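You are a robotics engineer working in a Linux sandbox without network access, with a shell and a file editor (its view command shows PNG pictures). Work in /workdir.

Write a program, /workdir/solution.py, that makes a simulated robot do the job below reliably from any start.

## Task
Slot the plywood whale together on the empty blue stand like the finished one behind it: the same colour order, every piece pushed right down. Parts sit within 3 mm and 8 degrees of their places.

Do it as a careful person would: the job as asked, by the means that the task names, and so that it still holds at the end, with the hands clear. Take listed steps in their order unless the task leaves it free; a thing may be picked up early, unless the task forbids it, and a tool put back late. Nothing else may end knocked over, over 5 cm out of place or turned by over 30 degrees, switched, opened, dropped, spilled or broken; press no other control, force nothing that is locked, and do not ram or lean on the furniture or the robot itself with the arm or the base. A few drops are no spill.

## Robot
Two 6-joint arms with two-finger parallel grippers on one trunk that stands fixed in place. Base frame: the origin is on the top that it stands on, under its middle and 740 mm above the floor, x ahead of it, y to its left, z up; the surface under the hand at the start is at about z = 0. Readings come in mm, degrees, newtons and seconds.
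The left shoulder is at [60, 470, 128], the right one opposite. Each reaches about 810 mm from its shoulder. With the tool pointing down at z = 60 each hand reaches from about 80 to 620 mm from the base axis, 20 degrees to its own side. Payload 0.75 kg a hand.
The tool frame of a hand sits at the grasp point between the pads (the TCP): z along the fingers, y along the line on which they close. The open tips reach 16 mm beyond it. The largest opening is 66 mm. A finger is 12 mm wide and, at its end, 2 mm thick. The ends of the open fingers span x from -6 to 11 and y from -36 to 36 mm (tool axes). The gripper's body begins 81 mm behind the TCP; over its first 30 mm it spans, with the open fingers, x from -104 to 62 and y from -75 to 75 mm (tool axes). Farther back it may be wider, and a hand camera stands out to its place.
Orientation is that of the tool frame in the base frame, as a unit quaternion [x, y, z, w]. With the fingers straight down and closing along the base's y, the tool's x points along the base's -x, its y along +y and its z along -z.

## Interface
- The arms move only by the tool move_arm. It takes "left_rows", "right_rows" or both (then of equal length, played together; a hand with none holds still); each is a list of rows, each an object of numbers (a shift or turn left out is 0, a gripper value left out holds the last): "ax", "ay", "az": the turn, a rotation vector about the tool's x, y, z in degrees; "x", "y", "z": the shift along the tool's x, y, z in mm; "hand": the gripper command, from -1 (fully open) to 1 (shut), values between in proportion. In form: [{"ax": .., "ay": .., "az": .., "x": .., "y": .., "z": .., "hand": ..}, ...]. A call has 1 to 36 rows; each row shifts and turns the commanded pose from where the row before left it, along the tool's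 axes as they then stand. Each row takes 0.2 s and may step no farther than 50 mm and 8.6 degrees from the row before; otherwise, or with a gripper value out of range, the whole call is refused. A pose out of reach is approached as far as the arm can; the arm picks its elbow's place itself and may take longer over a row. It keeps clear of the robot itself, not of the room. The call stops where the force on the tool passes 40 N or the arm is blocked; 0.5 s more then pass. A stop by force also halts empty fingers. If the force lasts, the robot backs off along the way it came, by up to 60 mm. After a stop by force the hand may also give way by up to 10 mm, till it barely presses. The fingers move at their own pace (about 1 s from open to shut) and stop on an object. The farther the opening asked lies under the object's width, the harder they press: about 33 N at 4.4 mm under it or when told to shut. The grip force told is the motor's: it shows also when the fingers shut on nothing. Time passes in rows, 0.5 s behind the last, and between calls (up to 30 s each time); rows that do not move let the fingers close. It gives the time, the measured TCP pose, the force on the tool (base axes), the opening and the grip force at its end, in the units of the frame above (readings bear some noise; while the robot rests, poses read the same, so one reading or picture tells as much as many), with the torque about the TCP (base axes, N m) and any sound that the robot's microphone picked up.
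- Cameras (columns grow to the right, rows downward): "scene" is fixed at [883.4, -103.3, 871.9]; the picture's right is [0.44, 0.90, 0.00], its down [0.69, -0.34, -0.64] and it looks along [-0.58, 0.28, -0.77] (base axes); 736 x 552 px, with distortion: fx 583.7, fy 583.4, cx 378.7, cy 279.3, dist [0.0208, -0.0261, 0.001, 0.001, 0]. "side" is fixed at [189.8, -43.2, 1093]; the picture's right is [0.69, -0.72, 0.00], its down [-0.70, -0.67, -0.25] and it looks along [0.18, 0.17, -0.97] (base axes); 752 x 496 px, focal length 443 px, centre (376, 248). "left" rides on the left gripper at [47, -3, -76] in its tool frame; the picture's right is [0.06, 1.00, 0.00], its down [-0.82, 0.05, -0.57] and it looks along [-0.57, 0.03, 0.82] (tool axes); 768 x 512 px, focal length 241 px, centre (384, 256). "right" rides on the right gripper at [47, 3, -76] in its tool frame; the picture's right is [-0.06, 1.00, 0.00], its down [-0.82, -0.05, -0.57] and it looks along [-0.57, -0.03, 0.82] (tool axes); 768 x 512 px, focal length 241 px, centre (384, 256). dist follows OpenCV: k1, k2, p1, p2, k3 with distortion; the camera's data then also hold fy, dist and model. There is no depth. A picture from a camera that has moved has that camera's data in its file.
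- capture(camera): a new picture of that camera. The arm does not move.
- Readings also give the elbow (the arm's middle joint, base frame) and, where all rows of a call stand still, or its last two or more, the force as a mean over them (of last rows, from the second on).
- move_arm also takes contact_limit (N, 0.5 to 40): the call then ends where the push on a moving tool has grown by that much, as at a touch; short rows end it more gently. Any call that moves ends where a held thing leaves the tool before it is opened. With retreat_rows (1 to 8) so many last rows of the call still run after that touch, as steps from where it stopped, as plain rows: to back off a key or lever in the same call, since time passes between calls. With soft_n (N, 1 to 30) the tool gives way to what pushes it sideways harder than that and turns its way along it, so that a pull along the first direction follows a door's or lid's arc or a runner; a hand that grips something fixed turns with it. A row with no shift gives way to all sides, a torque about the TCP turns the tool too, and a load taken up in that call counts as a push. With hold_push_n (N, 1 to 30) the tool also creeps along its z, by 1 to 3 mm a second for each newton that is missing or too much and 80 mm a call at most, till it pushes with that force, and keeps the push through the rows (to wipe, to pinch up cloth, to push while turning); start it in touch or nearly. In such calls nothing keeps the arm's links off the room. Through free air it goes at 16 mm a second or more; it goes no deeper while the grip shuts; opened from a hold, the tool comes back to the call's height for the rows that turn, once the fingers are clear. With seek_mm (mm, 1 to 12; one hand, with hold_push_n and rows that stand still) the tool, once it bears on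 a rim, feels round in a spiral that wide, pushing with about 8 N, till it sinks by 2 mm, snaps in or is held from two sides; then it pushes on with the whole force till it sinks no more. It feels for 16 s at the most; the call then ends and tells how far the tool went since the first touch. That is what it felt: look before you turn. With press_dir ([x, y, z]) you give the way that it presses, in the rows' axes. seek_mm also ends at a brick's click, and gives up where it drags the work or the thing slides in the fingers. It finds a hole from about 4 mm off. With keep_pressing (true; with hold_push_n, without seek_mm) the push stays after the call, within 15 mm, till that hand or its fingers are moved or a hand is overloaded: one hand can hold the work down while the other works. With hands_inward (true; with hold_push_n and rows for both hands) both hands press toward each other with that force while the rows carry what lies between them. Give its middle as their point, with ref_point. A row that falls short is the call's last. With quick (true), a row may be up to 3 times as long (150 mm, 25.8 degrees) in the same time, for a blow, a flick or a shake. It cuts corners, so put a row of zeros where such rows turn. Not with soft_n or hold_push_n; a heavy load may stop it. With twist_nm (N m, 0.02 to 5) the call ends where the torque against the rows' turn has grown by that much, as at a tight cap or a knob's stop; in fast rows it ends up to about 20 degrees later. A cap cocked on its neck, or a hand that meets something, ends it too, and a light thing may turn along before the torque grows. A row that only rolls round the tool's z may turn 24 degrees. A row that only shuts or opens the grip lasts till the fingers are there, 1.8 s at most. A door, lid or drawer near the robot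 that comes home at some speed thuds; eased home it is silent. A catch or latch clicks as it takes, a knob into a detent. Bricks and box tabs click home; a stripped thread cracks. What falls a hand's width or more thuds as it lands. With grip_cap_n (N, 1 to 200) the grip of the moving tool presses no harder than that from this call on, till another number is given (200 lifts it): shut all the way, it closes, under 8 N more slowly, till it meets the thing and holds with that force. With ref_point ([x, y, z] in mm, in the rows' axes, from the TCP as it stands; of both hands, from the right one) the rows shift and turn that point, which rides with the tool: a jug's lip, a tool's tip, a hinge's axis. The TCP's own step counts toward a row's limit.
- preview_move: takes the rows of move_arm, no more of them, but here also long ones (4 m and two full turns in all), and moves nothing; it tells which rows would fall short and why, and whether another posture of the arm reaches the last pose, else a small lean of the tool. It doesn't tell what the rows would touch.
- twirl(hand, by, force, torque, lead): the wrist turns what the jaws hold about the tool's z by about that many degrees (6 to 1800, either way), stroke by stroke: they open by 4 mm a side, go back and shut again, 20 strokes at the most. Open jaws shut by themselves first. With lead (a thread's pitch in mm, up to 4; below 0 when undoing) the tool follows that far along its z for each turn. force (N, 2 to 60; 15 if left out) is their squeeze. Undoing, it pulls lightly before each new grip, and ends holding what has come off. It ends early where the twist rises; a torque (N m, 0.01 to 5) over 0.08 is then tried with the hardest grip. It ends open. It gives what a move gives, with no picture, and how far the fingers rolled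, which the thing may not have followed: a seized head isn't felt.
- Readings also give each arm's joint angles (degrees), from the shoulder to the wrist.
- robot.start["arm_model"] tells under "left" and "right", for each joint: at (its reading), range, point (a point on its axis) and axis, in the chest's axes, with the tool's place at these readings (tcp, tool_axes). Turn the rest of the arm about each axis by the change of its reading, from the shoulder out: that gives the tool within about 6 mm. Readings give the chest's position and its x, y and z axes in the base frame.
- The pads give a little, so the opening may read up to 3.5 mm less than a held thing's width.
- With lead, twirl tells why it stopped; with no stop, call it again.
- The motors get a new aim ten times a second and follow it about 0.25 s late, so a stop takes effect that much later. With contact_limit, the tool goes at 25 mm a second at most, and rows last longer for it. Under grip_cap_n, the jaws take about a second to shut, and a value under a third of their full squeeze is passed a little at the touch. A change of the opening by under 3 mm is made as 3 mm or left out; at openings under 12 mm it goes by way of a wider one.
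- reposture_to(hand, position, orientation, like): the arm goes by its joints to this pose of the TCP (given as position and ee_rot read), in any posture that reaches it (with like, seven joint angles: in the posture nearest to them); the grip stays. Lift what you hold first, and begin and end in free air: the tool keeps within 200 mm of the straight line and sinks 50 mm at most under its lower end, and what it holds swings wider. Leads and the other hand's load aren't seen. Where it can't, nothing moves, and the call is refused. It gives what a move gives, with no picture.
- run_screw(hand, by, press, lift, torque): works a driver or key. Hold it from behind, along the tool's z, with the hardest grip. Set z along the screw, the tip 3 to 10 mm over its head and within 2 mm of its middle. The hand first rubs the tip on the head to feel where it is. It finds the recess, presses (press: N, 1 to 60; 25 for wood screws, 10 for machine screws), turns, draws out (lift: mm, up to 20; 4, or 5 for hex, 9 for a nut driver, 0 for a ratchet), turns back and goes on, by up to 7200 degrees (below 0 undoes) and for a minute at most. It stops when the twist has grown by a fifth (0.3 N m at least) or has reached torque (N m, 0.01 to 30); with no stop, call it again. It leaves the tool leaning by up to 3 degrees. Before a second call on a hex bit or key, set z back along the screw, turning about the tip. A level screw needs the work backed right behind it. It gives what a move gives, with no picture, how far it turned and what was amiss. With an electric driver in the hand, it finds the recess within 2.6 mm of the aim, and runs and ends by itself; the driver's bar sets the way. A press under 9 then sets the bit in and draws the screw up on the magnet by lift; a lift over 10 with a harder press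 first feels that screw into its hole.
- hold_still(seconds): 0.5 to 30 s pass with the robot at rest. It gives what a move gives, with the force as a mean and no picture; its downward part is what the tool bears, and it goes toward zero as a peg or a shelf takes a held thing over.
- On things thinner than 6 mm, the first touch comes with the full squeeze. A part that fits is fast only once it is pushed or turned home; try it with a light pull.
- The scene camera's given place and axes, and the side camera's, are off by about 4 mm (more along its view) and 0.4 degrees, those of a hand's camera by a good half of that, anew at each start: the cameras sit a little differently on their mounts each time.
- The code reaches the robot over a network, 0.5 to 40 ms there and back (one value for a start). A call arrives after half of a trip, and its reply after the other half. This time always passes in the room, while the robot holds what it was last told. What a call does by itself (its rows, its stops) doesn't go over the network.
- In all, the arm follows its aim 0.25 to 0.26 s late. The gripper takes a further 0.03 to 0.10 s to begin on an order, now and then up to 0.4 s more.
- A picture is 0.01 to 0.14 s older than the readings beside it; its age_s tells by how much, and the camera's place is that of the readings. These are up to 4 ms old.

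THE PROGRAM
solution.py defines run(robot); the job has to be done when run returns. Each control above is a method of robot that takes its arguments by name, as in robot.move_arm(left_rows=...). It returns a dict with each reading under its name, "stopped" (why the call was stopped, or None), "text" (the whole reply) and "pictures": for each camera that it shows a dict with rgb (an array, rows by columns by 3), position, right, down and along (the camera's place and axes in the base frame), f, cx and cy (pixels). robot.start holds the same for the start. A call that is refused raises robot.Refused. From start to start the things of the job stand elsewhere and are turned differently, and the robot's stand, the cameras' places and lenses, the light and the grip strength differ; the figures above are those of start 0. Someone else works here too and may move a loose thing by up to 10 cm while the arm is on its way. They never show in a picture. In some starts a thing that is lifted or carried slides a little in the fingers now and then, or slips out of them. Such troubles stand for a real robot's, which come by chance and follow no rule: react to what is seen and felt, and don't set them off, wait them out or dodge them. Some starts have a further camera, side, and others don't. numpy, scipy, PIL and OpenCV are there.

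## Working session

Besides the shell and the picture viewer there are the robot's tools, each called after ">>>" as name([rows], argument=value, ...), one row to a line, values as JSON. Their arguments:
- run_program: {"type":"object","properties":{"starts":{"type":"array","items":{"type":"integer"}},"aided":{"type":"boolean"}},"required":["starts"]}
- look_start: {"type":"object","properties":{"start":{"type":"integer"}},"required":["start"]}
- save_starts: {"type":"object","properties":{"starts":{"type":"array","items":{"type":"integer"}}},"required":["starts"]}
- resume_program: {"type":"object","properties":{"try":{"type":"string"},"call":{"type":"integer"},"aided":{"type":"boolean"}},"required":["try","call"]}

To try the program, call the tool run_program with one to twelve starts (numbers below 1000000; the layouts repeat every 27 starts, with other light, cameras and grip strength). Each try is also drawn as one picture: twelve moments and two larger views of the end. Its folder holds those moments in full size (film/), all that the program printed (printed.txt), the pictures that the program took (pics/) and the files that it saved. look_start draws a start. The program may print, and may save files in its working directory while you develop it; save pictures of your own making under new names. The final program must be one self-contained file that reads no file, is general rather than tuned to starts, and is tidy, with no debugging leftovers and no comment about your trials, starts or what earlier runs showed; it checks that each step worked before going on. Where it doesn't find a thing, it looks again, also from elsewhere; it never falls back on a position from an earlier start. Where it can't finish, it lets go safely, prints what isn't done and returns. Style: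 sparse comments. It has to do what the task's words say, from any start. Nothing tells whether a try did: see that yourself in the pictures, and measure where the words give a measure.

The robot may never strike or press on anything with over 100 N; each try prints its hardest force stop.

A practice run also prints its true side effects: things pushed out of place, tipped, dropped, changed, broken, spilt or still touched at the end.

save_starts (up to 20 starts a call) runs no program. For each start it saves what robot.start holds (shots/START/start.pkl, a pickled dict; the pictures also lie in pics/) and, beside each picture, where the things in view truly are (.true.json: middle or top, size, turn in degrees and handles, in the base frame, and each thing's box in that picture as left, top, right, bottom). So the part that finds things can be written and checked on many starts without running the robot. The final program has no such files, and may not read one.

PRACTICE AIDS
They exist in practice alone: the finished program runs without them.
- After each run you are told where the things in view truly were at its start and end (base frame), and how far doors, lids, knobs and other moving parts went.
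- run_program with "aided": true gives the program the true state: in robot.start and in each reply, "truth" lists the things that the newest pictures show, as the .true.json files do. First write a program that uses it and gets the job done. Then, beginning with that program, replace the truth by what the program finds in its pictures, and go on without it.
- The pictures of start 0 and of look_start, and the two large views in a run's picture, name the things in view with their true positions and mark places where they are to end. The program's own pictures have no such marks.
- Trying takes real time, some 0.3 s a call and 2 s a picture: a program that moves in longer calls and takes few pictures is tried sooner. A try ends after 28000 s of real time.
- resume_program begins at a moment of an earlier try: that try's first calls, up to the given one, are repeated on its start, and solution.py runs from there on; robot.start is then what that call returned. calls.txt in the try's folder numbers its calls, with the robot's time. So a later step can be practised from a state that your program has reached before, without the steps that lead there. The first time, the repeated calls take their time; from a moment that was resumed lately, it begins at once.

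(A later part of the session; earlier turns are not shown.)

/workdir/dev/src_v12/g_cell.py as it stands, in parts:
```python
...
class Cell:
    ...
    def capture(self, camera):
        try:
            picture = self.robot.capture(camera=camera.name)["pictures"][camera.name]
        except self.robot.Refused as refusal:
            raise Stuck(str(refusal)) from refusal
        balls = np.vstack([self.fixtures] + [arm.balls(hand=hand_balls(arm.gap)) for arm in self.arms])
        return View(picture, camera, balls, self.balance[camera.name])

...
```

View /workdir/runs/035_start70907/film.png

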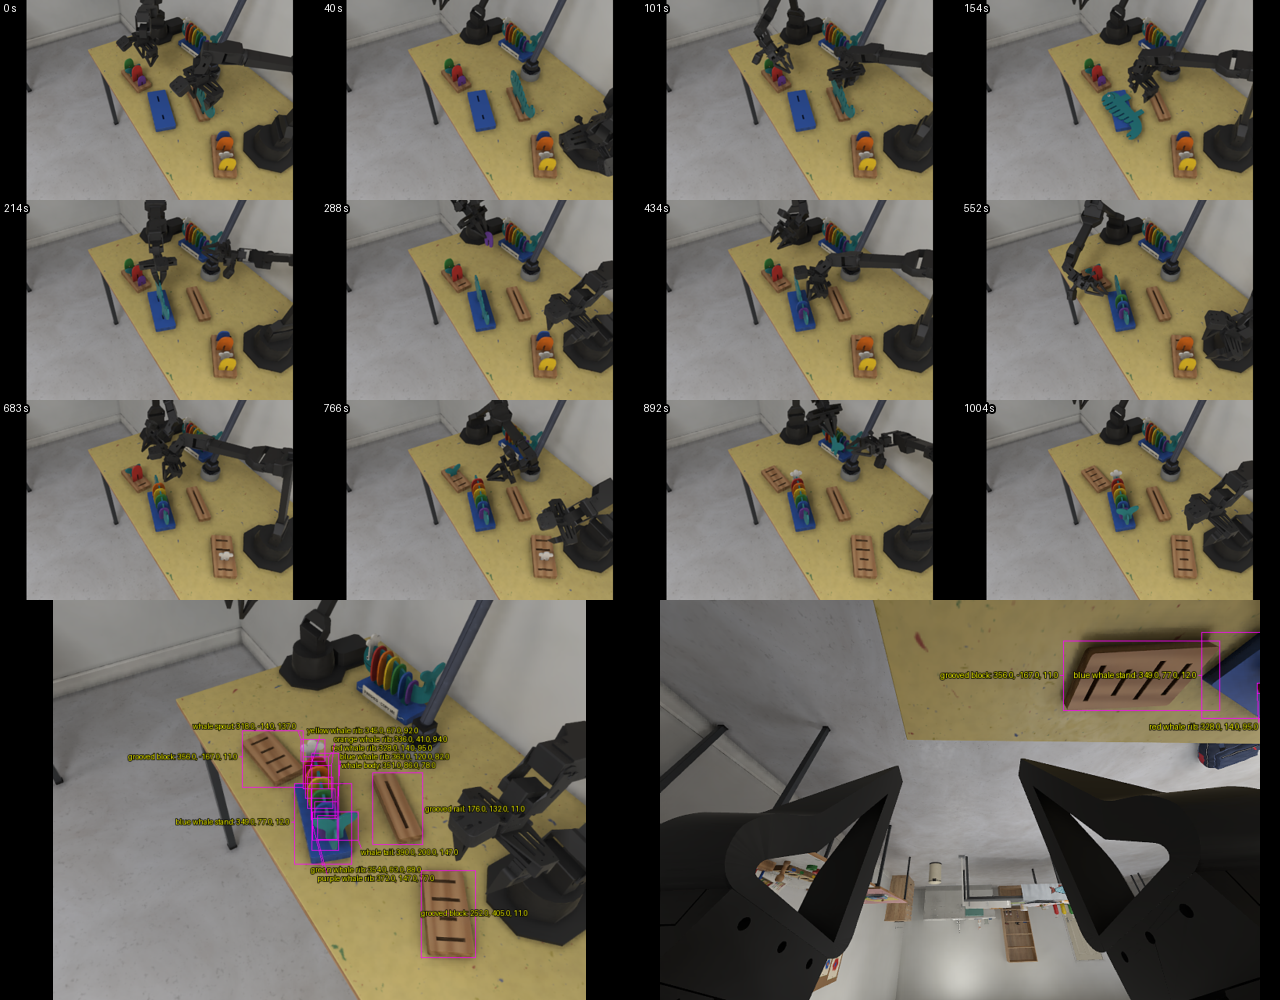

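View /workdir/runs/035_start72102/film.png

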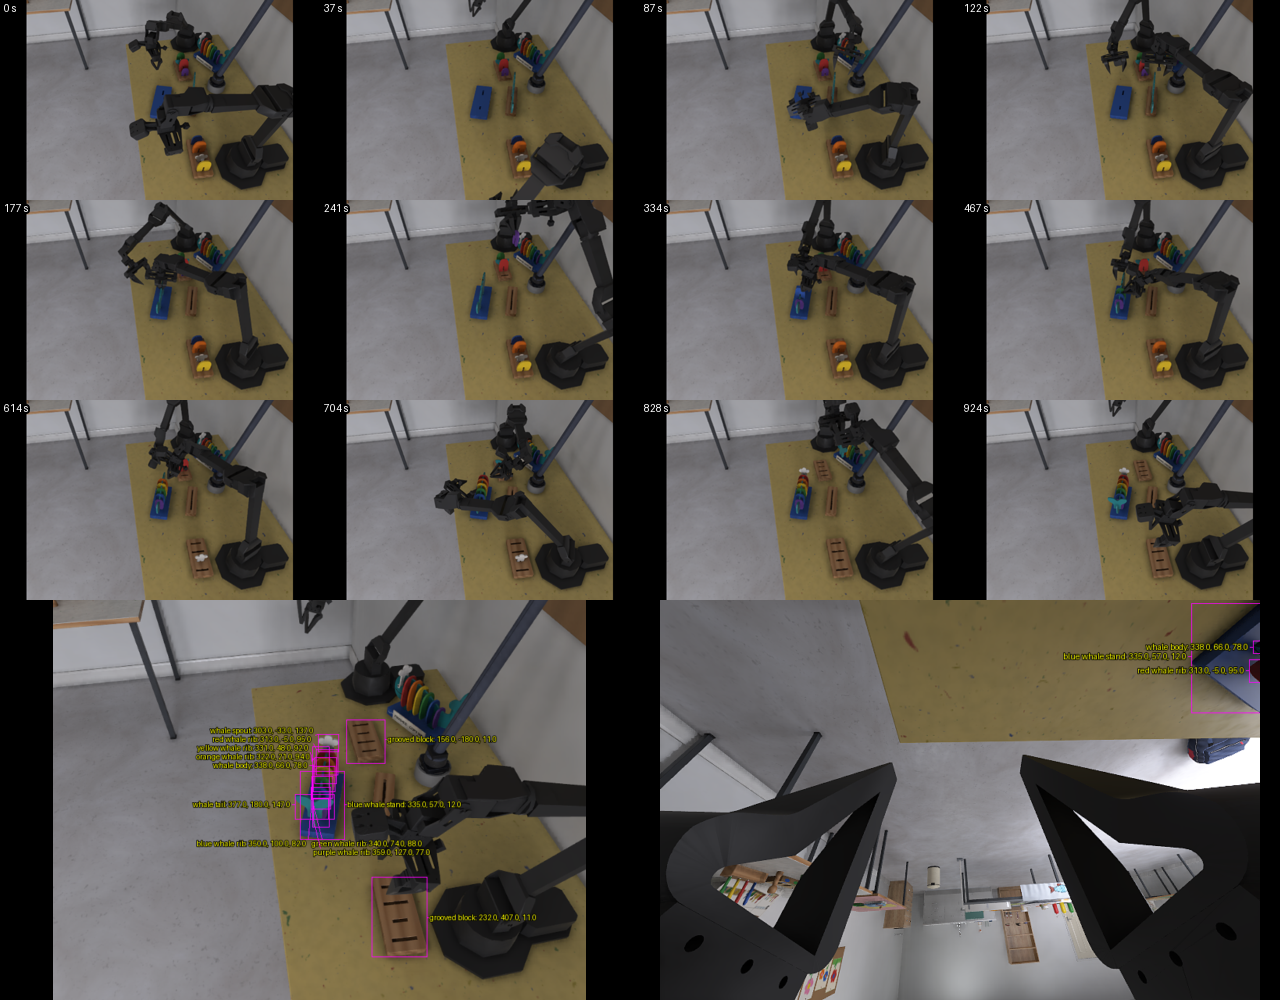

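```bash
cd /workdir && python3 - <<'E'
import re
L=[l.split() for l in open('runs/035_start72102/calls.txt')]
prev=0;out=[]
for l in L:
    t=float(l[1]); k=l[3]
    out.append(f"{l[0]}:{'C' if k=='capture' else ('M' if k=='move_arm' else k)}{'' if k=='capture' else round(t-prev,1)}"+(f"@{t:.0f}" if int(l[0])%10==0 else ''))
    prev=t
print(' '.join(out))
E
ls runs/035_start72102/pics | head -20; ls runs/035_start72102/pics | wc -l; cat src/e_arm.py | sed -n 150,356p
```

```text
1:M3.7 2:M3.3 3:M6.6 4:M0.8 5:M5.5 6:C 7:M9.0 8:C 9:M8.1 10:C@37 11:M5.9 12:C 13:M6.9 14:C 15:M6.7 16:C 17:M6.3 18:C 19:M9.5 20:M4.9@77 21:C 22:M10.0 23:M0.9 24:C 25:M9.2 26:M4.5 27:C 28:M7.8 29:C 30:M9.6@119 31:M2.7 32:C 33:C 34:M1.8 35:M2.8 36:C 37:M3.4 38:M2.4 39:M0.9 40:M2.3@136 41:M1.9 42:M8.1 43:M1.0 44:M3.7 45:M8.8 46:C 47:C 48:M2.3 49:C 50:C@162 51:M1.8 52:M1.6 53:M1.6 54:M1.5 55:M1.5 56:M1.7 57:M2.1 58:C 59:M2.6 60:C@176 61:M1.5 62:M0.9 63:M2.3 64:C 65:C 66:M6.8 67:M7.8 68:M4.7 69:C 70:C@200 71:M4.4 72:M2.8 73:C 74:M2.3 75:M2.2 76:M1.1 77:M2.3 78:M2.0 79:M5.8 80:M2.1@225 81:M6.9 82:C 83:M1.4 84:M7.8 85:M2.7 86:C 87:M2.2 88:M2.1 89:M1.2 90:M0.9@250 91:M2.3 92:M5.8 93:M2.3 94:M7.8 95:M3.6 96:C 97:C 98:M2.3 99:C 100:C@274 101:M2.4 102:C 103:M2.5 104:C 105:C 106:M2.2 107:M1.9 108:C 109:M2.3 110:M2.1@288 111:C 112:M1.5 113:M1.3 114:M2.4 115:C 116:C 117:M1.9 118:M5.0 119:C 120:C@300 121:M3.1 122:M2.7 123:C 124:M2.9 125:M2.3 126:M1.1 127:M2.3 128:M2.2 129:M4.9 130:M3.7@325 131:C 132:C 133:M2.5 134:C 135:C 136:M1.9 137:M1.9 138:C 139:M2.7 140:C@334 141:C 142:M1.8 143:M1.9 144:M2.1 145:C 146:M2.2 147:M2.2 148:M2.3 149:C 150:M1.5@348 151:M0.9 152:M2.3 153:C 154:C 155:M8.4 156:M5.5 157:C 158:C 159:M3.3 160:M2.8@372 161:C 162:M3.0 163:M2.4 164:M1.5 165:M1.1 166:M2.3 167:M1.9 168:M6.8 169:M6.6 170:M2.1@399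 171:M7.2 172:C 173:M1.4 174:M7.8 175:M1.7 176:C 177:M2.2 178:M2.1 179:M1.1 180:M0.9@424 181:M2.5 182:M6.1 183:M2.5 184:M7.9 185:M1.9 186:C 187:C 188:M2.5 189:C 190:C@447 191:M1.9 192:M1.9 193:C 194:M3.0 195:C 196:C 197:M2.6 198:M2.1 199:C 200:M2.3@461 201:M2.4 202:M2.1 203:C 204:M1.6 205:M0.9 206:M2.3 207:C 208:C 209:M2.0 210:M7.8@480 211:M1.0 212:C 213:C 214:M1.4 215:M2.7 216:C 217:M2.7 218:M2.3 219:M1.2 220:M2.3@494 221:M1.9 222:M8.0 223:M2.9 224:M7.1 225:C 226:C 227:M3.3 228:C 229:C 230:M2.8@520 231:M2.1 232:C 233:M2.9 234:C 235:C 236:M3.4 237:M1.9 238:C 239:M2.6 240:M2.3@535 241:M2.1 242:C 243:M1.6 244:M0.9 245:M2.3 246:C 247:C 248:M2.2 249:M7.7 250:M1.9@554 251:C 252:C 253:M1.8 254:M2.8 255:C 256:M2.9 257:M2.1 258:M1.1 259:M2.4 260:M1.9@569 261:M5.7 262:M6.6 263:C 264:C 265:M2.5 266:C 267:C 268:M1.9 269:M1.5 270:M1.5@588 271:M2.2 272:C 273:M2.9 274:C 275:C 276:M2.0 277:M1.5 278:M2.0 279:M1.9 280:C@601 281:M2.3 282:M2.2 283:M2.1 284:M2.1 285:C 286:M1.5 287:M1.0 288:M2.3 289:C 290:C@614 291:M11.8 292:M7.7 293:M2.3 294:C 295:C 296:M1.6 297:M2.8 298:C 299:M2.7 300:M2.4@646 301:M1.1 302:M2.3 303:M1.9 304:M8.0 305:M3.9 306:M2.6 307:M5.9 308:C 309:C 310:M2.7@674 311:C 312:C 313:M1.9 314:M2.1 315:C 316:M3.2 317:C 318:C 319:M2.0 320:M1.9@686 321:M2.1 322:C 323:M3.1 324:M2.3 325:M2.3 326:M2.5 327:C 328:M1.5 329:M0.9 330:M2.3@703 331:C 332:C 333:C 334:C 335:M1.7 336:M6.1 337:C 338:M2.8 339:M2.1 340:M1.1@717 341:M2.4 342:M1.9 343:M7.8 344:M6.5 345:M2.6 346:M7.1 347:C 348:C 349:M2.6 350:C@748 351:C 352:M2.1 353:M2.1 354:C 355:M2.0 356:C 357:C 358:M2.1 359:M1.9 360:M2.2@761 361:C 362:M2.3 363:C 364:M1.6 365:M0.9 366:M2.6 367:C 368:C 369:M8.7 370:M2.3@779 371:C 372:C 373:M2.7 374:M2.7 375:C 376:M2.7 377:M2.4 378:M1.5 379:M0.9 380:M2.3@794 381:M2.0 382:M7.3 383:M6.3 384:M2.0 385:M6.6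 386:C 387:M1.4 388:M7.7 389:M1.1 390:C@829 391:M2.4 392:M2.1 393:M1.3 394:M1.0 395:M2.3 396:M5.3 397:M1.9 398:M7.3 399:C 400:C@852 401:M2.5 402:C 403:C 404:M1.9 405:M2.1 406:C 407:M1.9 408:C 409:C 410:M2.5@864 411:M2.0 412:C 413:M2.5 414:C 415:M1.5 416:M1.0 417:M2.3 418:C 419:C 420:M1.8@875 421:M7.9 422:M4.5 423:M3.9 424:C 425:C 426:M19.1 427:M3.9 428:M7.7 429:M2.6
000_left.json
000_left.png
000_right.json
000_right.png
000_scene.json
000_scene.png
000_side.json
000_side.png
009_scene.json
009_scene.png
012_left.json
012_left.png
015_left.json
015_left.png
018_left.json
018_left.png
021_left.json
021_left.png
024_left.json
024_left.png
292
            p = points[part]
            reach = self.balls[:, 3:] + radii.max() + far
            balls = self.balls[((self.balls[:, :3] > p.min(0) - reach) & (self.balls[:, :3] < p.max(0) + reach)).all(1)]
            if len(balls):
                gap[part] = np.minimum(gap[part], (cdist(p, balls[:, :3]) - balls[:, 3]).min(1) - radii[part])
        return gap.reshape(shape).min(-1)


def densify(chain, way, mm, degrees):
    """Points along straight joint moves, no farther apart than this at the tool."""
    out = [way[0]]
    for a, b in zip(way, way[1:]):
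        T = chain.tool(np.linspace(a, b, 9))
        length = np.linalg.norm(np.diff(T[:, :3, 3], axis=0), axis=1).max() * 8
        angle = Rotation.from_matrix(np.swapaxes(T[:-1, :3, :3], 1, 2) @ T[1:, :3, :3]).magnitude().max() * 8
        count = int(max(length / mm, np.degrees(angle) / degrees, abs(b - a).max() / degrees / 1.3)) + 1
        out += list(np.linspace(a, b, count + 1)[1:])
    return np.array(out)


def find_way(chain, hand, rooms, start, goal, margin, rng):
    """Joint waypoints that keep the margin in each room; it may taper to what the two ends have."""
    def gaps(q):
        return np.array([room.clearance(*chain.balls(q, hand), far=margin + 1) for room in rooms])

    ends = np.array([start, goal])
    end_gaps, end_points = gaps(ends), chain.tool(ends)[:, :3, 3]
    weights = np.array([1, 1, 1, 0.5, 0.5, 0.35])

    def free(a, b):
        q = densify(chain, [a, b], 12, 4)
        away = cdist(chain.tool(q)[:, :3, 3], end_points) + 2 * cdist(q * weights, ends * weights)
        need = np.minimum(margin, (end_gaps[:, None] - 2 + 0.12 * away).min(2))
        return all((gaps(q[k::4]) >= need[:, k::4]).all() for k in (2, 0, 1, 3) if k < len(q))

    if free(start, goal):
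        return [start, goal]
    trees = [[[start]], [[goal]]]
    for count in range(700):
        own, other = trees[count % 2], trees[1 - count % 2]
        branch = own[rng.integers(len(own))]
        T = chain.tool(branch[-1])
        if count < 120 or rng.random() < 0.5:
            q = chain.joints(shift(*rng.normal((0, 0, 70), 45)) @ T @ shift(z=-rng.uniform(0, 70)))
        else:
            q = branch[-1] + rng.normal(0, 20, 6) / weights
        if rng.random() < 0.4:
            q = q + (ends[1 - count % 2] - q) * rng.uniform(0, 0.6, 6)
        if joint_room(q) < 0 or gaps(q).min() < margin or not free(branch[-1], q):
            continue
        own.append(branch + [q])
        for twig in sorted(other, key=lambda w: np.linalg.norm((w[-1] - q) * weights) + 15 * len(w))[:3]:
            if free(q, twig[-1]):
                way = own[-1] + twig[::-1]
                way = way[::-1] if count % 2 else way
                for k in range(len(way) - 2, 0, -1):
                    if free(way[k - 1], way[k + 1]):
                        del way[k]
                return way
    return None


class Stuck(Exception):
    """A step that didn't work."""


class NotNow(Stuck):
    """A step for which there is no way as things stand."""


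def reading(state, name):
    return frame(state[name + "_position"], Rotation.from_quat(state[name + "_ee_rot"]).as_matrix())


class Arm:
    """Moves one arm. Its aim is set off from the wanted joints by their sag and friction."""
    SAG = np.array([0, 0.13, 0.12, 0.5, 0.35, 0])
    FRICTION, FRICTION_BY_LOAD = np.array([0.12, 0.22, 0.25, 0.18, 0.17, 0.2]), np.array([0, 0.075, 0.05, 0, 0, 0])
    PLAY = np.array([0.3, 0.3, 0.3, 0.1, 0.1, 0.1])

    def __init__(self, name, robot, belief):
        self.name, self.robot, self.belief, start = name, robot, belief, robot.start
        shoulder = np.round(np.add(start["chest position"], start["arm_model"][name]["point"][1]))
        self.told, self.chain = Chain(shoulder), Chain(shoulder)
        self.hand = Thing(name + " hand", self.chain)
        self.camera = Thing(name, self.hand, inv(reading(start, name)) @ camera_pose(start["pictures"][name]))
        belief.loosen(self.chain.parent, (4, 4, 2, 0.5, 0.5, 0.5))
        belief.loosen(self.chain, (0.8, 0.8, 1, 2.2, 2, 2))
        belief.loosen(self.camera, (1.8, 1.8, 2.2, 0.2, 0.2, 0.2))
        self.other, self.load, self.friction = None, None, self.FRICTION.copy()
        self.doubt = np.tile(np.diag([0.0, 0.01]), (6, 1, 1))
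        self.read(start)
        self.guess_aim()

    def read(self, state):
        coarse, fine = np.delete(state[self.name + "_joint angles"], 2), self.told.joints(reading(state, self.name))
        self.q = self.chain.q = fine if abs(fine - coarse).max() < 2 else coarse
        self.gap = state[self.name + "_finger_gap"]

    def guess_aim(self):
        self.aim = self.q - self.SAG * self.told.weight(self.q)
        self.doubt[:, 0, 0] += 0.2

    def pose(self):
        return self.hand.world()

    def bulk(self):
        """Balls that fill the hand and its load, in the tool's frame."""
        if self.load is None:
            return hand_balls(self.gap)
        return np.vstack([hand_balls(self.gap), self.load.shape.balls(self.load.pose)])

    def balls(self, q=None, hand=None):
        return np.column_stack(self.chain.balls(self.q if q is None else q, self.bulk() if hand is None else hand))

    def send(self, rows, **options):
        for first in range(0, len(rows), 36):
            try:
                state = self.robot.move_arm(**{self.name + "_rows": rows[first:first + 36]}, **options)
            except self.robot.Refused as refusal:
                self.guess_aim()
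                raise Stuck(str(refusal)) from refusal
            self.read(state)
            self.other.read(state)
            self.belief.put(self.hand, self.chain, np.eye(4), self.PLAY)
            self.belief.loosen(self.other.hand, self.PLAY / 4)
            if state["stopped"] or "out of reach" in state["text"]:
                self.guess_aim()
                raise Stuck(f"the {self.name} arm was stopped: {state['stopped'] or 'a row fell short'}")
        for arm in (self, self.other):
            if arm.load is not None and arm.gap < EMPTY:
                raise Stuck(f"the {arm.load.name} slipped out of the {arm.name} hand")

    def follow(self, path, free=True):
        """Goes through the joint positions, one to a row, then eases off so that the joints don't creep."""
        start = self.q
        way = np.clip(np.diff(np.vstack([start, path]), axis=0) * len(path) / 0.08, -1, 1)
        load = self.told.weight(path)
        rests = path - self.SAG * load
        aims = rests + way * (self.friction + self.FRICTION_BY_LOAD * abs(load))
        T = self.told.tool(densify(self.told, np.vstack([self.aim, aims, aims[-1], aims[-1], rests[-1]]), 45, 8))
        self.aim = rests[-1]
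        self.send([dict(zip(("x", "y", "z", "ax", "ay", "az"), to_vec(inv(a) @ b).tolist())) for a, b in zip(T, T[1:])])
        self.doubt += np.diag([1, 0.04]) * (0.002 + (0.003 * np.linalg.norm(path[-1] - start)) ** 2)
        if abs(path[-1] - self.q).max() > 6:
            self.guess_aim()
            raise Stuck(f"the {self.name} arm didn't get there")
        if free:
            self.learn(path[-1] - self.q, way[-1])

    def learn(self, miss, way):
        """Shares what each joint missed by between a wrong aim and its friction."""
        slopes = np.c_[np.ones(6), way] * (abs(way) > 0.9)[:, None]
        shared = (self.doubt @ slopes[..., None])[..., 0]
        gain = shared / ((slopes * shared).sum(1, keepdims=True) + 0.15 ** 2)
        self.doubt -= gain[:, :, None] * shared[:, None]
        miss = miss.clip(-1, 1)
        self.aim = self.aim - gain[:, 0] * miss
        self.friction = np.clip(self.friction + gain[:, 1] * miss, self.FRICTION - 0.2, self.FRICTION + 0.35)

    def travel(self, way):
        path = densify(self.chain, way, 3, 0.6)
        done, picks = 0, []
        for _ in path:
            done += min(int(min(done + 3, len(path) - done) ** 0.65), 10)
            if done >= len(path) - 1:
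                break
            picks.append(done)
        self.follow(path[picks + [-1]])

    def line(self, goal, pace=6.0, free=True):
        start = self.pose()
        move = to_vec(inv(start) @ goal)
        count = int(max(np.linalg.norm(move[:3]), 3 * np.linalg.norm(move[3:])) / pace) + 1
        shares = np.r_[np.arange(1, count), count - 0.35, count] / count
        path = self.chain.joints(np.array([start @ from_vec(move * share) for share in shares]))
        if joint_room(path).min() < -3:
            raise Stuck(f"the {self.name} arm can't reach")
        self.follow(path, free)

    def settle(self, goal, spots, within, tries=4):
        """Corrects till these spots of the tool's frame are near where the goal has them; height counts less."""
        for count in range(tries):
            miss = np.linalg.norm((apply(self.pose(), spots) - apply(goal, spots)) * [1, 1, 0.4], axis=-1).max()
            if miss < within:
                return
            if count > 1 and miss > 6:
                raise Stuck(f"something is in the {self.name} hand's way")
            self.line(goal)

    def rise_if_stretched(self):
        """A straight elbow may balk at bending, and the hand then sinks."""
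        if self.q[2] < 16:
            self.travel([self.q, self.q - [0, 12, 0, 0, 12, 0]])

    def relax(self):
        self.follow(self.q[None], free=False)

    def grip(self, gap):
        self.send([{"hand": float(np.clip(1 - gap / 33, -1, 1))}])

    def squeeze(self, newtons):
        self.send([{"hand": 1.0}], grip_cap_n=newtons)

    def open_to(self, gap):
        if abs(self.gap - gap) > 3:
            self.grip(gap)
```

```bash
cd /workdir && cat src/g_cell.py; sed -n 1,150p src/e_arm.py
```

```text
# ---------------------------------------------------------------- moving and looking

PARKED = np.array([5, -35, 115, 0, 80, 0.0])
EFFORT = np.array([1, 1, 1, 0.5, 0.5, 0.35])
UNKNOWN_HEIGHT, WALLS = 155.0, (-200.0, 600.0)
# how far a thing may lie from where it is believed to be (mm and degrees, along and about its axes)
ON_TABLE = np.array([1, 1, 0, 0, 0, 0.4])
IN_GROOVE = np.array([1.0, 0.3, 0.2, 1.0, 0.7, 0.6])
IN_HAND = np.array([1.5, 0.2, 1.5, 0.6, 3.0, 0.6])
BY_EDGES = np.array([2, 0.5, 1.5, 2, 6, 3])
IN_SLOT = np.array([0.3, 0.3, 2.0, 0.8, 0.8, 1.0])
IN_STAND = np.array([0.3, 0.2, 0.2, 1.0, 0.15, 0.2])
FALLEN = np.array([4, 4, 4, 8, 5, 8])
FLAT = np.array([3, 0.3, 3, 0.5, 4, 0.5])


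class Cell:
    """The arms, the cameras, and the things whose places are known."""

    def __init__(self, robot):
        self.robot, self.belief, self.rng = robot, Belief(), np.random.default_rng(0)
        self.arms = [Arm(name, robot, self.belief) for name in ("left", "right")]
        self.arms[1].other, self.arms[0].other = self.arms
        self.fixtures = fixtures([arm.told for arm in self.arms])
        self.keep_out = [(*arm.told.parent.pose[:2, 3], 45, 116) for arm in self.arms]
        self.balance = {name: table_balance(picture["rgb"]) for name, picture in robot.start["pictures"].items()}
        self.fixed = [Thing(name, pose=camera_pose(robot.start["pictures"][name])) for name in ("scene", "side") if name in self.balance]
        for camera in self.fixed:
            self.belief.loosen(camera, (4, 4, 7, 0.4, 0.4, 0.4))
        self.holders, self.scene, self.walls, self.lost_at = [], [], WALLS, None

    def missing(self, things):
        return [t for t in things if t not in self.scene]

    def holder(self, thing):
        return next((arm for arm in self.arms if thing.rides_on(arm.hand)), None)

    def group(self, *roots):
        return [t for t in self.scene if any(t.rides_on(root) for root in roots)]

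    def roots(self):
        return [t for t in self.scene if t.parent is None]

    def room(self, arm=None, but=None, balls=(), floor=None):
        """What is in an arm's way; without an arm, what is in the way of both."""
        things = [t for t in self.scene if t is not but and self.holder(t) is None]
        balls = [self.fixtures, self.keep_out, *balls] + ([] if arm is None else [arm.other.balls()])
        if floor is None:
            floor = UNKNOWN_HEIGHT if self.missing(self.holders) else 0.0
        return Room(things, np.vstack(balls), floor, self.walls)

    def table_top(self):
        """The outline of the things that stand on the table, within which there is surely table."""
        corners = [apply(t.world(), t.shape.in_space(t.shape.poly)) for t in self.roots()] + [self.fixtures[self.fixtures[:, 2] < 10, :3]]
        return cv2.convexHull(np.vstack(corners)[:, :2].astype(np.float32))

    def go_to_any(self, arm, postures, margin=22):
        """Travels through free air to the first posture that has a way; parks the other arm if it is empty and hinders."""
        if arm.load is not None and arm.load.meshed():
            raise Stuck(f"the {arm.load.name} is still in its slot")
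        for _ in range(2):
            rooms = [self.room(arm)] + ([self.room(arm, floor=0)] if self.missing(self.holders) else [])
            for q in postures[:4]:
                if joint_room(q) > -3 and rooms[0].clearance(*arm.chain.balls(q, arm.bulk())) > 1:
                    way = find_way(arm.chain, arm.bulk(), rooms, arm.q, q, margin, self.rng)
                    if way is not None:
                        return arm.travel(way)
            if postures[0] is not PARKED and arm.other.load is None:
                self.park(arm.other)
            margin *= 0.6
        raise Stuck(f"no way for the {arm.name} arm")

    def go(self, arm, q, margin=22):
        self.go_to_any(arm, [q], margin)

    def gaps(self, arm, postures):
        return self.room(arm, floor=0).clearance(*arm.chain.balls(np.nan_to_num(postures), arm.bulk()))

    def make_room(self, arm, postures):
        """Parks the other arm if it is near this one at any of the postures."""
        other = arm.other.balls()
        for q in postures:
            own = arm.balls(np.nan_to_num(q))
            if (cdist(own[:, :3], other[:, :3]) - own[:, 3:] - other[:, 3]).min() < 50:
                return self.park(arm.other)

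    def park(self, arm):
        if abs(arm.q - PARKED).max() > 5:
            self.go(arm, PARKED)

    def capture(self, camera):
        try:
            picture = self.robot.capture(camera=camera.name)["pictures"][camera.name]
        except self.robot.Refused as refusal:
            raise Stuck(str(refusal)) from refusal
        balls = np.vstack([self.fixtures] + [arm.balls(hand=hand_balls(arm.gap)) for arm in self.arms])
        return View(picture, camera, balls, self.balance[camera.name])

    def match(self, views, subjects):
        seen = self.group(*subjects)
        coarse = [view for view in views if seen and self.belief.spread(view.camera)[3:].max() > 0.8]
        return Fit(self.belief, views, seen, self.scene, coarse)

    def slack(self, thing):
        """How loosely a thing lies once it is found anew, and about which frame."""
        arm = self.holder(thing)
        if arm is not None:
            return IN_HAND if arm.gap < 2 * PLY else BY_EDGES, inv(thing.pose) @ shift(*PAD)
        if thing.parent is not None:
            return IN_SLOT if thing.parent is thing.host else 2 * IN_GROOVE, np.eye(4)
        return (FALLEN, shift(*thing.shape.middle)) if thing.shape.upright else (4 * ON_TABLE, np.eye(4))

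    def shifted(self, views, thing):
        """Poses to try: along the thing's slot, or where it covers its colours better, on the table or between the fingers."""
        group, middle = self.group(thing), apply(thing.world(), thing.shape.middle)
        if thing.parent is None:
            plane, reach, degrees, pitch = shift(*middle[:2]), (125, 125), 45, 4
        elif self.holder(thing) is None:
            return thing.heights() if thing.parent is thing.host else []
        else:
            plane, reach, degrees, pitch = frame(middle, thing.world()[:3, :3]) @ turn("x", 90), (70, 70), 75, 2
            # seen edge on, a plate doesn't show how it lies in its own plane
            views = [view for view in views if abs(unit(middle - view.camera.world()[:3, 3]) @ plane[:3, 2]) > 0.25]
            if not views:
                return []
        hunt = Hunt(views, [t for t in self.scene if t not in group])
        score, move = hunt.sweep(group, plane, reach, degrees, pitch)
        better = score > max(hunt.sweep(group, plane, (0, 0), 0, pitch)[0] + 0.12, 0.2)
        return [thing.pose @ inv(thing.world()) @ move @ thing.world()] if better else []

    def try_poses(self, views, thing, poses, flip, others=()):
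        """Fits from each pose, with flip also upside down. Gives the best support, the belief before and after, and the fit."""
        before, results, captive = self.belief.remember(), [], thing.parent is not None and thing.meshed()
        for pose in poses + [pose @ thing.shape.upside_down for pose in poses if flip]:
            self.belief.put(thing, thing.parent, pose, np.zeros(6))
            self.belief.loosen(thing, *self.slack(thing))
            start, fit = self.belief.remember(), self.match(views, [*others, thing])
            share, count = fit.support(*self.group(thing))
            off_pads = self.holder(thing) is not None and thing.shape.distance(apply(inv(thing.pose), PAD)) > 10
            possible = count > 25 and not off_pads and (thing.meshed() or not captive)
            results.append((share * possible, start, self.belief.remember(), fit))
            self.belief.recall(before)
        return max(results, key=lambda result: result[0])

    def look(self, cameras, *subjects):
        """Corrects the belief by new pictures. What doesn't lie on its edges is sought nearby; what is gone is forgotten."""
        views = [self.capture(camera) for camera in cameras]
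        before = self.belief.remember()
        fit = self.match(views, subjects)
        for subject in subjects:
            share, count = fit.support(*self.group(subject))
            flip = subject.tumbled and self.holder(subject) is not None
            if count < 25 or share > (0.88 if flip else 0.72):
                continue
            after, others = self.belief.remember(), [s for s in subjects if s is not subject and s in self.scene]
            self.belief.recall(before)
            self.match(views, others)
            elsewhere = self.shifted(views, subject)
            self.belief.recall(before)
            anew, *outcome = self.try_poses(views, subject, elsewhere + [subject.pose], flip, others)
            if anew > max(share + 0.12, 0.55):
                before, after, fit = outcome
            self.belief.recall(after)
            if max(share, anew) < 0.55 and self.holder(subject) is None and self.gone(views, subject):
                self.forget(subject)
                self.belief.recall(before)
                fit = self.match(views, others)
        return views, fit

    def gone(self, views, thing):
        """Whether the pictures show the bare table in the thing's place."""
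        bare = np.concatenate([view.showing(thing, self.scene, "table") for view in views])
        return len(bare) > 12 and bare.mean() > 0.5

    def forget(self, thing):
        self.scene, self.lost_at = [t for t in self.scene if not t.rides_on(thing)], thing.world()[:2, 3]
        thing.losses += 1

    def blind_eye(self, arm, pose, balls=()):
        """What the arm's camera would see at this pose, past its open fingers and other balls."""
        hand = hand_balls(WIDE).copy()
        hand[:, :3] = apply(pose @ inv(arm.camera.pose), hand[:, :3])
        return Eye(self.robot.start["pictures"][arm.name], Thing("eye", pose=pose), np.vstack([hand, *balls]))

    def free_viewpoints(self, arm, points, distances):
        q, cameras = viewpoints(arm, points, self.rng, 1500, distances, (30, 85))
        free = np.flatnonzero(self.room(arm).clearance(*arm.chain.balls(q[:250], hand_balls(WIDE))) > 45)[:80]
        return q[free], cameras[free]


# ---------------------------------------------------------------- arms

JOINT_LOW = np.array([-170, -95, 24, -168, 16, -168.0])
JOINT_HIGH = np.array([170, 66, 165, 168, 120, 168.0])
UPPER_ARM, FOREARM, HAND = np.array([60, 0, 300.0]), 300.0, 199.7
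PAD = np.array([5.0, 0, 7.0])
WIDE, EMPTY = 66.0, 2.0
# along the tool's z: a finger's back and front, and how far its outside stands from the gap
FINGER = np.array([(-70, -21, 21, 28), (-55, -29, 30, 28), (-40, -25, 28, 26), (-20, -15, 18, 18), (0, -6, 14, 9), (16, 0, 11, 2)], float)
PALM = np.array([(x, y, -96, 20) for x in (-16, 6) for y in np.linspace(-60, 60, 7)]
                + [(x, y, z, 19) for x in (-103, -82, -60) for y in (-10, 10) for z in (-105, -126)]
                + [(52, y, -84, 14) for y in (-12, 12)] + [(36, 0, -100, 20)] + [(0, 0, z, 42) for z in (-135, -170, -205)], float)


def spin(axis, degrees):
    """Rotation matrices about y (1) or z (2) for an array of angles."""
    c, s = np.cos(np.radians(degrees)), np.sin(np.radians(degrees))
    R = np.zeros(np.shape(degrees) + (3, 3))
    i, j = (axis + 1) % 3, (axis + 2) % 3
    R[..., axis, axis], R[..., i, i], R[..., j, j], R[..., i, j], R[..., j, i] = 1, c, c, -s, s
    return R


@functools.lru_cache
def hand_balls(gap):
    """Balls (centre and radius, tool frame) that fill the hand."""
    balls = []
    for z in (14, 9, 4, -2, -8, -15, -22, -30, -39, -49, -60, -72):
        back, front, out = (np.interp(z, FINGER[:, 0], FINGER[:, k]) for k in (1, 2, 3))
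        inner = (16 - z) * 0.12
        r = max((out - inner) / 2, 1.5)
        count = int(np.ceil((front - back - 2 * r) / max(r, 4))) + 1
        balls += [(x, s * (gap / 2 + out - r), z, r) for x in np.linspace(back + r, front - r, count) for s in (-1, 1)]
    return np.vstack([balls, PALM])


class Chain(Thing):
    """An arm's tool frame on its base. Joints: waist, shoulder, elbow, forearm roll, wrist pitch, wrist roll."""

    def __init__(self, shoulder):
        super().__init__("arm", Thing("shoulder", pose=shift(*shoulder)))
        self.sign, self.q, self.offsets = -np.sign(shoulder[1]), np.zeros(6), np.zeros(6)
        self.known = (None, None)

    def world(self):
        key = self.q.tobytes() + self.offsets.tobytes() + self.parent.pose.tobytes()
        if key != self.known[0]:
            self.known = (key, self.tool(self.q))
        return self.known[1]

    def nudge(self, move):
        self.offsets = self.offsets + move

    def lever(self):
        return self.jacobian(self.q)

    def links(self, q):
        """The axis of each joint, a point on it, and the tool's frame."""
        q, base = q + self.offsets, self.parent.pose
        waist = base[:3, :3] @ spin(2, self.sign * q[..., 0])
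        upper = waist @ spin(1, q[..., 1])
        fore = upper @ spin(1, q[..., 2])
        wrist = fore @ spin(2, self.sign * q[..., 3]) @ spin(1, q[..., 4])
        elbow = base[:3, 3] + upper @ UPPER_ARM
        centre = elbow + fore[..., 2] * FOREARM
        T = np.zeros(q.shape[:-1] + (4, 4))
        T[..., :3, :3], T[..., :3, 3], T[..., 3, 3] = wrist @ spin(2, self.sign * q[..., 5]), centre + wrist[..., 2] * HAND, 1
        axes = [self.sign * waist[..., 2], upper[..., 1], upper[..., 1], self.sign * fore[..., 2], wrist[..., 1], self.sign * wrist[..., 2]]
        shoulder = np.broadcast_to(base[:3, 3], elbow.shape)
        return np.stack(axes, -2), np.stack([shoulder, shoulder, elbow, centre, centre, centre], -2), T

    def tool(self, q):
        return self.links(q)[2]

    def joints(self, T):
        """The joints for tool frames, with nan beyond reach."""
        T = inv(self.parent.pose) @ T
        w = T[..., :3, 3] - T[..., :3, 2] * HAND
        d, upper = np.linalg.norm(w, axis=-1), np.linalg.norm(UPPER_ARM)
        crook = np.arctan2(UPPER_ARM[0], UPPER_ARM[2])
        with np.errstate(invalid="ignore"):
            elbow = np.degrees(np.arccos((d * d - upper ** 2 - FOREARM ** 2) / (2 * upper * FOREARM)) + crook)
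            lift = np.degrees(np.arccos(w[..., 2] / d) - np.arccos((d * d + upper ** 2 - FOREARM ** 2) / (2 * d * upper)) - crook)
        waist = np.degrees(np.arctan2(w[..., 1], w[..., 0]))
        R = np.swapaxes(spin(2, waist) @ spin(1, lift + elbow), -1, -2) @ T[..., :3, :3]
        roll, pitch, twist = np.degrees([np.arctan2(R[..., 1, 2], R[..., 0, 2]), np.arccos(R[..., 2, 2].clip(-1, 1)),
                                         np.arctan2(R[..., 2, 1], -R[..., 2, 0])])
        return np.stack([self.sign * waist, lift, elbow, self.sign * roll, pitch, self.sign * twist], -1) - self.offsets

    def weight(self, q):
        """The torque (N m) that the arm's weight puts on each joint."""
        axes, points, T = self.links(q)
        shoulder, elbow, wrist = (points[..., k:k + 1, :] for k in (1, 2, 3))
        loads = [(7.8, 0.3 * shoulder + 0.7 * elbow, 2), (7.2, 0.45 * elbow + 0.55 * wrist, 4),
                 (8.8, (T @ [-15, 0, -115, 1])[..., None, :3], 6)]
        return sum((np.cross(at - points, [0, 0, -newtons / 1000]) * axes).sum(-1) * (np.arange(6) < borne_by)
                   for newtons, at, borne_by in loads)

    def jacobian(self, q):
        """The tool's shift (mm) and turn (degrees) in its own axes for a degree of each joint."""
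        axes, points, T = self.links(q)
        return np.hstack([np.radians(np.cross(axes, T[:3, 3] - points)) @ T[:3, :3], axes @ T[:3, :3]]).T

    def balls(self, q, hand):
        """Centres and radii of balls that fill the arm and the given hand."""
        _, points, T = self.links(q)
        shoulder, elbow, wrist = points[..., 1:2, :], points[..., 2:3, :], points[..., 3:4, :]
        t = np.linspace(0, 0.86, 7)[:, None]
        centres = [shoulder + (elbow - shoulder) * (t[4:] + 0.1), elbow + (wrist - elbow) * t,
                   hand[:, :3] @ np.swapaxes(T[..., :3, :3], -1, -2) + T[..., None, :3, 3]]
        return np.concatenate(centres, -2), np.r_[[70] * 3, 55, 48, [42] * 5, hand[:, 3]]


def joint_room(q):
    """Degrees to the nearest joint limit; negative beyond it."""
    return np.nan_to_num(np.minimum(q - JOINT_LOW, JOINT_HIGH - q), nan=-99).min(-1)


def fixtures(chains):
    """Balls that fill the mast and the arms' bases."""
    balls = [(0, 0, 15, 55), (0, 0, 60, 44)] + [(-0.31 * (z - 70), 0, z, 27) for z in range(100, 900, 30)]
    for chain in chains:
        x, y, _ = chain.parent.pose[:3, 3]
        balls += [(x, y, 45, 74), (x, y, 115, 62), (x - 135, y, 20, 68)]
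        balls += [(x + 88 * np.cos(a), y + 88 * np.sin(a), 5, 22) for a in np.radians(range(0, 360, 20))]
    return np.array(balls, float)


class Room:
    """What an arm has to keep away from."""

    def __init__(self, things, balls, floor, walls):
        self.solids = [(t.shape, inv(t.world() @ t.shape.place)) for t in things]
        self.balls, self.floor, self.walls = balls, floor, walls

    def clearance(self, centres, radii, far=60.0):
        """The least gap in each posture, up to far."""
        shape = centres.shape[:-1]
        points, radii = centres.reshape(-1, 3), np.broadcast_to(radii, shape).ravel()
        gap = np.minimum(np.min([points[:, 2] - self.floor, points[:, 0] - self.walls[0], self.walls[1] - points[:, 0]], axis=0) - radii, far)
        low = np.flatnonzero(points[:, 2] - radii < 420)
        for solid, back in self.solids:
            p = apply(back, points[low])
            near = np.maximum(np.maximum(solid.low - p[:, :2], p[:, :2] - solid.high).max(1), abs(p[:, 2]) - solid.half) - radii[low] < gap[low]
            k = low[near]
            gap[k] = np.minimum(gap[k], solid.distance(apply(solid.place, p[near])) - radii[k])
        for part in np.array_split(np.arange(len(points)), len(points) // 4000 + 1):
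            p = points[part]
```

```bash
cd /workdir && cp solution.py dev/final_v12.py && cat > solution.py <<'E'
def run(robot):
    print(robot.start["text"])
    robot.capture(camera="scene")
E
cat runs/035_start72102/pics/000_right.json | cut -c1-400
```

```text
{"position": [306.4, -22.7, 289.0], "right": [0.0551, 0.9983, -0.0156], "down": [0.8229, -0.0366, 0.5671], "along": [0.5656, -0.044, -0.8235], "f": 240.7, "cx": 384.0, "cy": 256.0, "age_s": 0.038}
```

>>> resume_program(try="runs/035_start72102", call=3)

```text
start 72102: the program ran to its end; ended at 14 s after 1 calls; force stops 0; side effects: none; picture: runs/036_start72102/film.png
truly, at the start (base frame, mm): blue whale stand middle [335.0, 57.0, 12.0], turned 71.0 degrees; whale body middle [175.0, 94.0, 78.0], turned 71.0 degrees; red whale rib middle [157.0, -158.0, 61.0], turned 89.0 degrees; orange whale rib middle [230.0, 388.0, 60.0], turned 86.0 degrees; yellow whale rib middle [237.0, 472.0, 58.0], turned 86.0 degrees; green whale rib middle [155.0, -242.0, 54.0], turned 89.0 degrees; blue whale rib middle [227.0, 346.0, 48.0], turned 86.0 degrees; purple whale rib middle [158.0, -116.0, 43.0], turned 89.0 degrees; whale tail middle [156.0, -200.0, 43.0], turned 89.0 degrees; whale spout middle [234.0, 430.0, 43.0], turned 86.0 degrees; grooved rail middle [170.0, 80.0, 11.0], turned 71.0 degrees; grooved block middle [232.0, 409.0, 11.0], turned 86.0 degrees; grooved block middle [157.0, -179.0, 11.0], turned 89.0 degrees
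truly, at the end (base frame, mm): blue whale stand middle [335.0, 57.0, 12.0], turned 71.0 degrees; whale body middle [175.0, 94.0, 78.0], turned 71.0 degrees; red whale rib middle [157.0, -158.0, 61.0], turned 89.0 degrees; orange whale rib middle [230.0, 388.0, 60.0], turned 86.0 degrees; yellow whale rib middle [237.0, 472.0, 58.0], turned 86.0 degrees; green whale rib middle [155.0, -242.0, 54.0], turned 89.0 degrees; blue whale rib middle [227.0, 346.0, 48.0], turned 86.0 degrees; purple whale rib middle [158.0, -116.0, 43.0], turned 89.0 degrees; whale tail middle [156.0, -200.0, 43.0], turned 89.0 degrees; whale spout middle [234.0, 430.0, 43.0], turned 86.0 degrees; grooved block middle [232.0, 409.0, 11.0], turned 86.0 degrees
clock: 13.6
left_position: [300.5, 449.4, 273.0]
left_ee_rot: [0.044, 0.984, -0.008, 0.172]
left_ft_force: [-1.1, 0.9, -2.0]
left_ft_torque: [0.02, -0.17, 0.05]
left_finger_gap: 66.0
left_grasp_force: 0.1
left_joint angles: [4.8, -34.7, 0.0, 114.7, 0.1, 80.2, -0.3]
left_elbow: [-62.0, 479.9, 408.9]
right_position: [503.0, -391.4, 398.1]
right_ee_rot: [-0.038, 0.988, 0.024, 0.149]
right_ft_force: [3.0, 1.4, 5.1]
right_ft_torque: [-0.02, -0.08, -0.03]
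right_finger_gap: 66.0
right_grasp_force: 0.1
right_joint angles: [9.8, 33.4, 0.0, 2.5, 0.6, 126.9, 5.8]
right_elbow: [271.9, -433.2, 346.1]
right joints allow a turn about the tool's z of: [0.0, 0.0]
chest position: [-0.0, 0.1, 127.9]
chest axes: [[1.0, 0.0, 0.0], [0.0, 1.0, 0.0], [0.0, 0.0, 1.0]]
stops so far: 1
stopped in row 28 (right hand): the arm was blocked; the commanded pose is now the measured one
```

```bash
cd /workdir && cp dev/final_v12.py solution.py && cmp solution.py runs/035_start72102/solution.py && echo restored; grep -ln reposture dev/* runs/*/solution.py 2>/dev/null | head -20; python3 - <<'E'
import pickle,glob
for k in range(40):
    s=pickle.load(open(f'shots/{k}/start.pkl','rb'))
    for n in ('left','right'):
        q=s[n+'_joint angles']
        if q[3]<24: print(k,n,q,s[n+'_position'])
s=pickle.load(open('shots/12/start.pkl','rb'))
print(s['arm_model']['right'])
E
grep -l "blocked\|fell short\|can't reach" runs/0[2-3]*/printed.txt | head -30
```

```text
restored
dev/mock.py
runs/016_start20/solution.py
runs/016_start21/solution.py
runs/016_start26/solution.py
runs/016_start5/solution.py
runs/017_start26/solution.py
runs/017_start5/solution.py
runs/017_start53/solution.py
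runs/018_start26/solution.py
5 right [63.0, 43.9, 0.0, 14.2, 0.1, 122.2, 62.8] [288.8, -20.2, 261.7]
8 right [56.6, 49.2, 0.0, 13.9, 0.0, 117.9, 56.3] [352.2, -27.9, 215.5]
11 right [56.3, 44.2, 0.0, 23.7, 0.0, 113.2, 56.0] [351.7, -32.4, 215.1]
23 right [64.5, 48.8, 0.0, 14.9, 0.1, 117.2, 64.3] [288.5, 9.3, 214.0]
26 left [64.5, 51.3, 0.0, 11.3, 0.0, 119.1, 64.3] [288.7, -10.1, 207.5]
36 left [64.5, 48.7, 0.0, 13.8, 0.0, 117.5, 64.2] [288.5, -9.1, 219.7]
{'at': [55.82, 39.36, 0.0, 32.71, 0.03, 109.03, 55.58], 'range': [[-175.0, 175.0], [-104.0, 70.0], [0.0, 0.0], [2.0, 178.0], [-175.0, 175.0], [-105.0, 126.0], [-175.0, 175.0]], 'point': [[60.0, -470.0, -48.0], [60.0, -470.0, 0.0], [60.0, -470.0, 0.0], [192.7, -274.5, 194.2], [299.6, -117.1, 255.8], [353.1, -38.3, 286.6], [351.9, -40.0, 181.8]], 'axis': [[0.0, 0.0, 1.0], [-0.8273, 0.5617, 0.0], [0.0, 0.0, 0.0], [-0.8273, 0.5617, 0.0], [0.5345, 0.7872, 0.3078], [-0.8274, 0.5616, 0.0005], [-0.0112, -0.0157, -0.9998]], 'slides': [False, False, False, False, False, False, False], 'tcp': [350.9, -41.5, 86.8], 'tool_axes': [[-0.9999, -0.0035, 0.0105], [-0.0037, 0.9999, -0.0157], [-0.0105, -0.0157, -0.9998]]}
runs/022_start8/printed.txt
runs/024_start4/printed.txt
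runs/035_start72102/printed.txt
runs/036_start72102/printed.txt
```

```bash
cd /workdir && for r in 022_start8 024_start4 016_start26 016_start5 017_start26 017_start5 017_start53 018_start26; do echo "== $r"; head -c 900 runs/$r/printed.txt; echo; done; grep -n -B12 -A10 reposture runs/018_start26/solution.py | head -60; ls runs | tr '\n' ' ' | cut -c1-3000 | grep -o "0\(1[6-9]\|2[0-3]\)_[a-z0-9]*" | tr '\n' ' '
```

```text
== 022_start8
the left arm was stopped: staged drop
the blue rib is out of reach
the left arm was stopped: staged drop
the yellow rib isn't in the fingers
the left arm can't reach
the left arm can't reach
the left arm can't reach
the left arm can't reach
the left arm can't reach
the left arm can't reach
the left arm can't reach
the left arm can't reach
the left arm can't reach
the left arm can't reach
the left arm can't reach
the left arm can't reach
the left arm can't reach
the left arm can't reach
the orange rib isn't in the fingers
no way for the left arm
the left arm can't reach
the left arm was stopped: stopped in row 6 (left hand): the force on the tool passed its limit at 47 N (the readings are from after the stop); the commanded pose is now the measured one
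the orange rib has moved
the orange rib isn't where it was
the orange rib isn't where it was
The whale is finished.
real 1743 cpu 154 call
== 024_start4
the right arm was stopped: staged drop
can't find the green rib
the left arm was stopped: staged drop
the left arm was stopped: a row fell short
the left arm was stopped: a row fell short
the left arm was stopped: a row fell short
the left arm was stopped: a row fell short
the left arm was stopped: a row fell short
the left arm was stopped: a row fell short
the left arm was stopped: a row fell short
the left arm was stopped: a row fell short
the left arm was stopped: a row fell short
the left arm was stopped: a row fell short
the left arm was stopped: a row fell short
the left arm was stopped: a row fell short
the left arm was stopped: a row fell short
the left arm was stopped: a row fell short
the left arm was stopped: a row fell short
the left arm was stopped: a row fell short
the orange rib isn't where it was
can't find the green rib
can't find the green rib
Not in place: green rib
re
== 016_start26
the left arm was stopped: stopped (left hand): the force on the tool passed its limit at 40 N (the readings are from after the stop); the commanded pose is now the measured one
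The whale is finished.
real 837 cpu 67 calls 422

== 016_start5
The whale is finished.
real 843 cpu 75 calls 425

== 017_start26
left [288.7, -10.1, 207.5] [64.5, 51.3, 0.0, 11.3, 0.0, 119.1, 64.3]
stopped in row 2 (left hand): the force on the tool passed its limit at 40 N (the readings are from after the stop); the commanded pose is now the measured one [283.8, 0.7, 185.9] [64.5, 55.3, 0.0, 8.3, -0.1, 124.9, 64.3] [12.2, -25.3, 14.7] [-0.35, -0.14, -0.02]
None [282.8, 2.7, 178.2] [64.5, 55.2, 0.0, 10.4, -0.1, 124.7, 64.3] [4.4, -8.5, 6.4] [-0.42, -0.16, -0.02]
None [282.9, 2.7, 178.0] [64.5, 55.2, 0.0, 10.4, -0.1, 124.7, 64.3] [3.7, -9.7, 5.3] [-0.39, -0.1, -0.02]

== 017_start5
right [288.8, -20.2, 261.7] [63.0, 43.9, 0.0, 14.2, 0.1, 122.2, 62.8]
None [285.6, -26.5, 252.9] [63.0, 37.1, 0.0, 29.0, 0.1, 115.4, 62.8] [5.8, 10.8, 3.0] [-0.18, 0.13, 0.03]
None [278.4, -41.5, 260.5] [63.0, 30.3, 0.0, 39.6, 0.0, 111.1, 62.8] [7.7, 14.7, 7.2] [-0.19, 0.14, 0.0]
None [270.5, -55.3, 264.5] [63.1, 25.4, 0.0, 47.1, 0.0, 108.5, 62.8] [7.5, 13.8, 5.9] [-0.19, 0.17, 0.02]

== 017_start53

== 018_start26
left [ 64.5  40.6  10.5  -0.1 107.4  64.4] [296.  -24.  319.3]
left [ 64.5  43.8   9.   -0.2 117.2  64.4] [286.4  -3.2 287.7]
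the left arm was stopped: stopped in row 7 (left hand): the force on the tool passed its limit at 40 N (the readings are from after the stop); the commanded pose is now the measured one
left [ 50.3  40.   10.4   1.2 123.7  49.8] [370.6  90.4 311.9]
the left arm was stopped: stopped in row 11 (left hand): the arm was blocked; the commanded pose is now the measured one
left [  4.9 -35.1 115.8   0.4  78.9  -0.2] [301.4 448.  269.3]
right [  5.1 -35.  115.3   0.1  79.8  -0.2] [ 299.8 -448.5  271.2]

909-        self.other.read(state)
910-        self.belief.put(self.hand, self.chain, np.eye(4), self.PLAY)
911-        self.belief.loosen(self.other.hand, self.PLAY / 4)
912-        if state["stopped"]:
913-            self.guess_aim()
914-            raise Stuck(f"the {self.name} arm was stopped: {state['stopped']}")
915-
916-    def bend(self):
917-        """Rows may fold a stretched elbow the wrong way, so it is first bent by its joints."""
918-        if self.q[2] < 18:
919-            q = self.q + [0, -12, 18, 0, -6, 0]
920-            T = self.told.tool(q)
921:            self.order(self.robot.reposture_to, hand=self.name, position=T[:3, 3].tolist(),
922-                       orientation=Rotation.from_matrix(T[:3, :3]).as_quat().tolist(), like=np.insert(q, 2, 0).tolist())
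923-            self.guess_aim()
924-
925-    def send(self, rows):
926-        for first in range(0, len(rows), 36):
927-            self.order(self.robot.move_arm, **{self.name + "_rows": rows[first:first + 36]})
928-        for arm in (self, self.other):
929-            if arm.load is not None and arm.gap < EMPTY:
930-                raise Stuck(f"the {arm.load.name} slipped out of the {arm.name} hand")
931-
016_start20 016_start21 016_start26 016_start5 017_start26 017_start5 017_start53 018_start26 019_start0 019_start10 019_start13 019_start3 020_start10 020_start3 021_start1001 021_start10010 021_start11011 021_start12012 021_start2002 021_start3003 021_start4004 021_start5005 021_start6006 021_start7007 021_start8008 021_start9009 022_start0 022_start1 022_start11 022_start12 022_start14 022_start17 022_start2 022_start4 022_start5 022_start7 022_start8 022_start9 023_start3 
```

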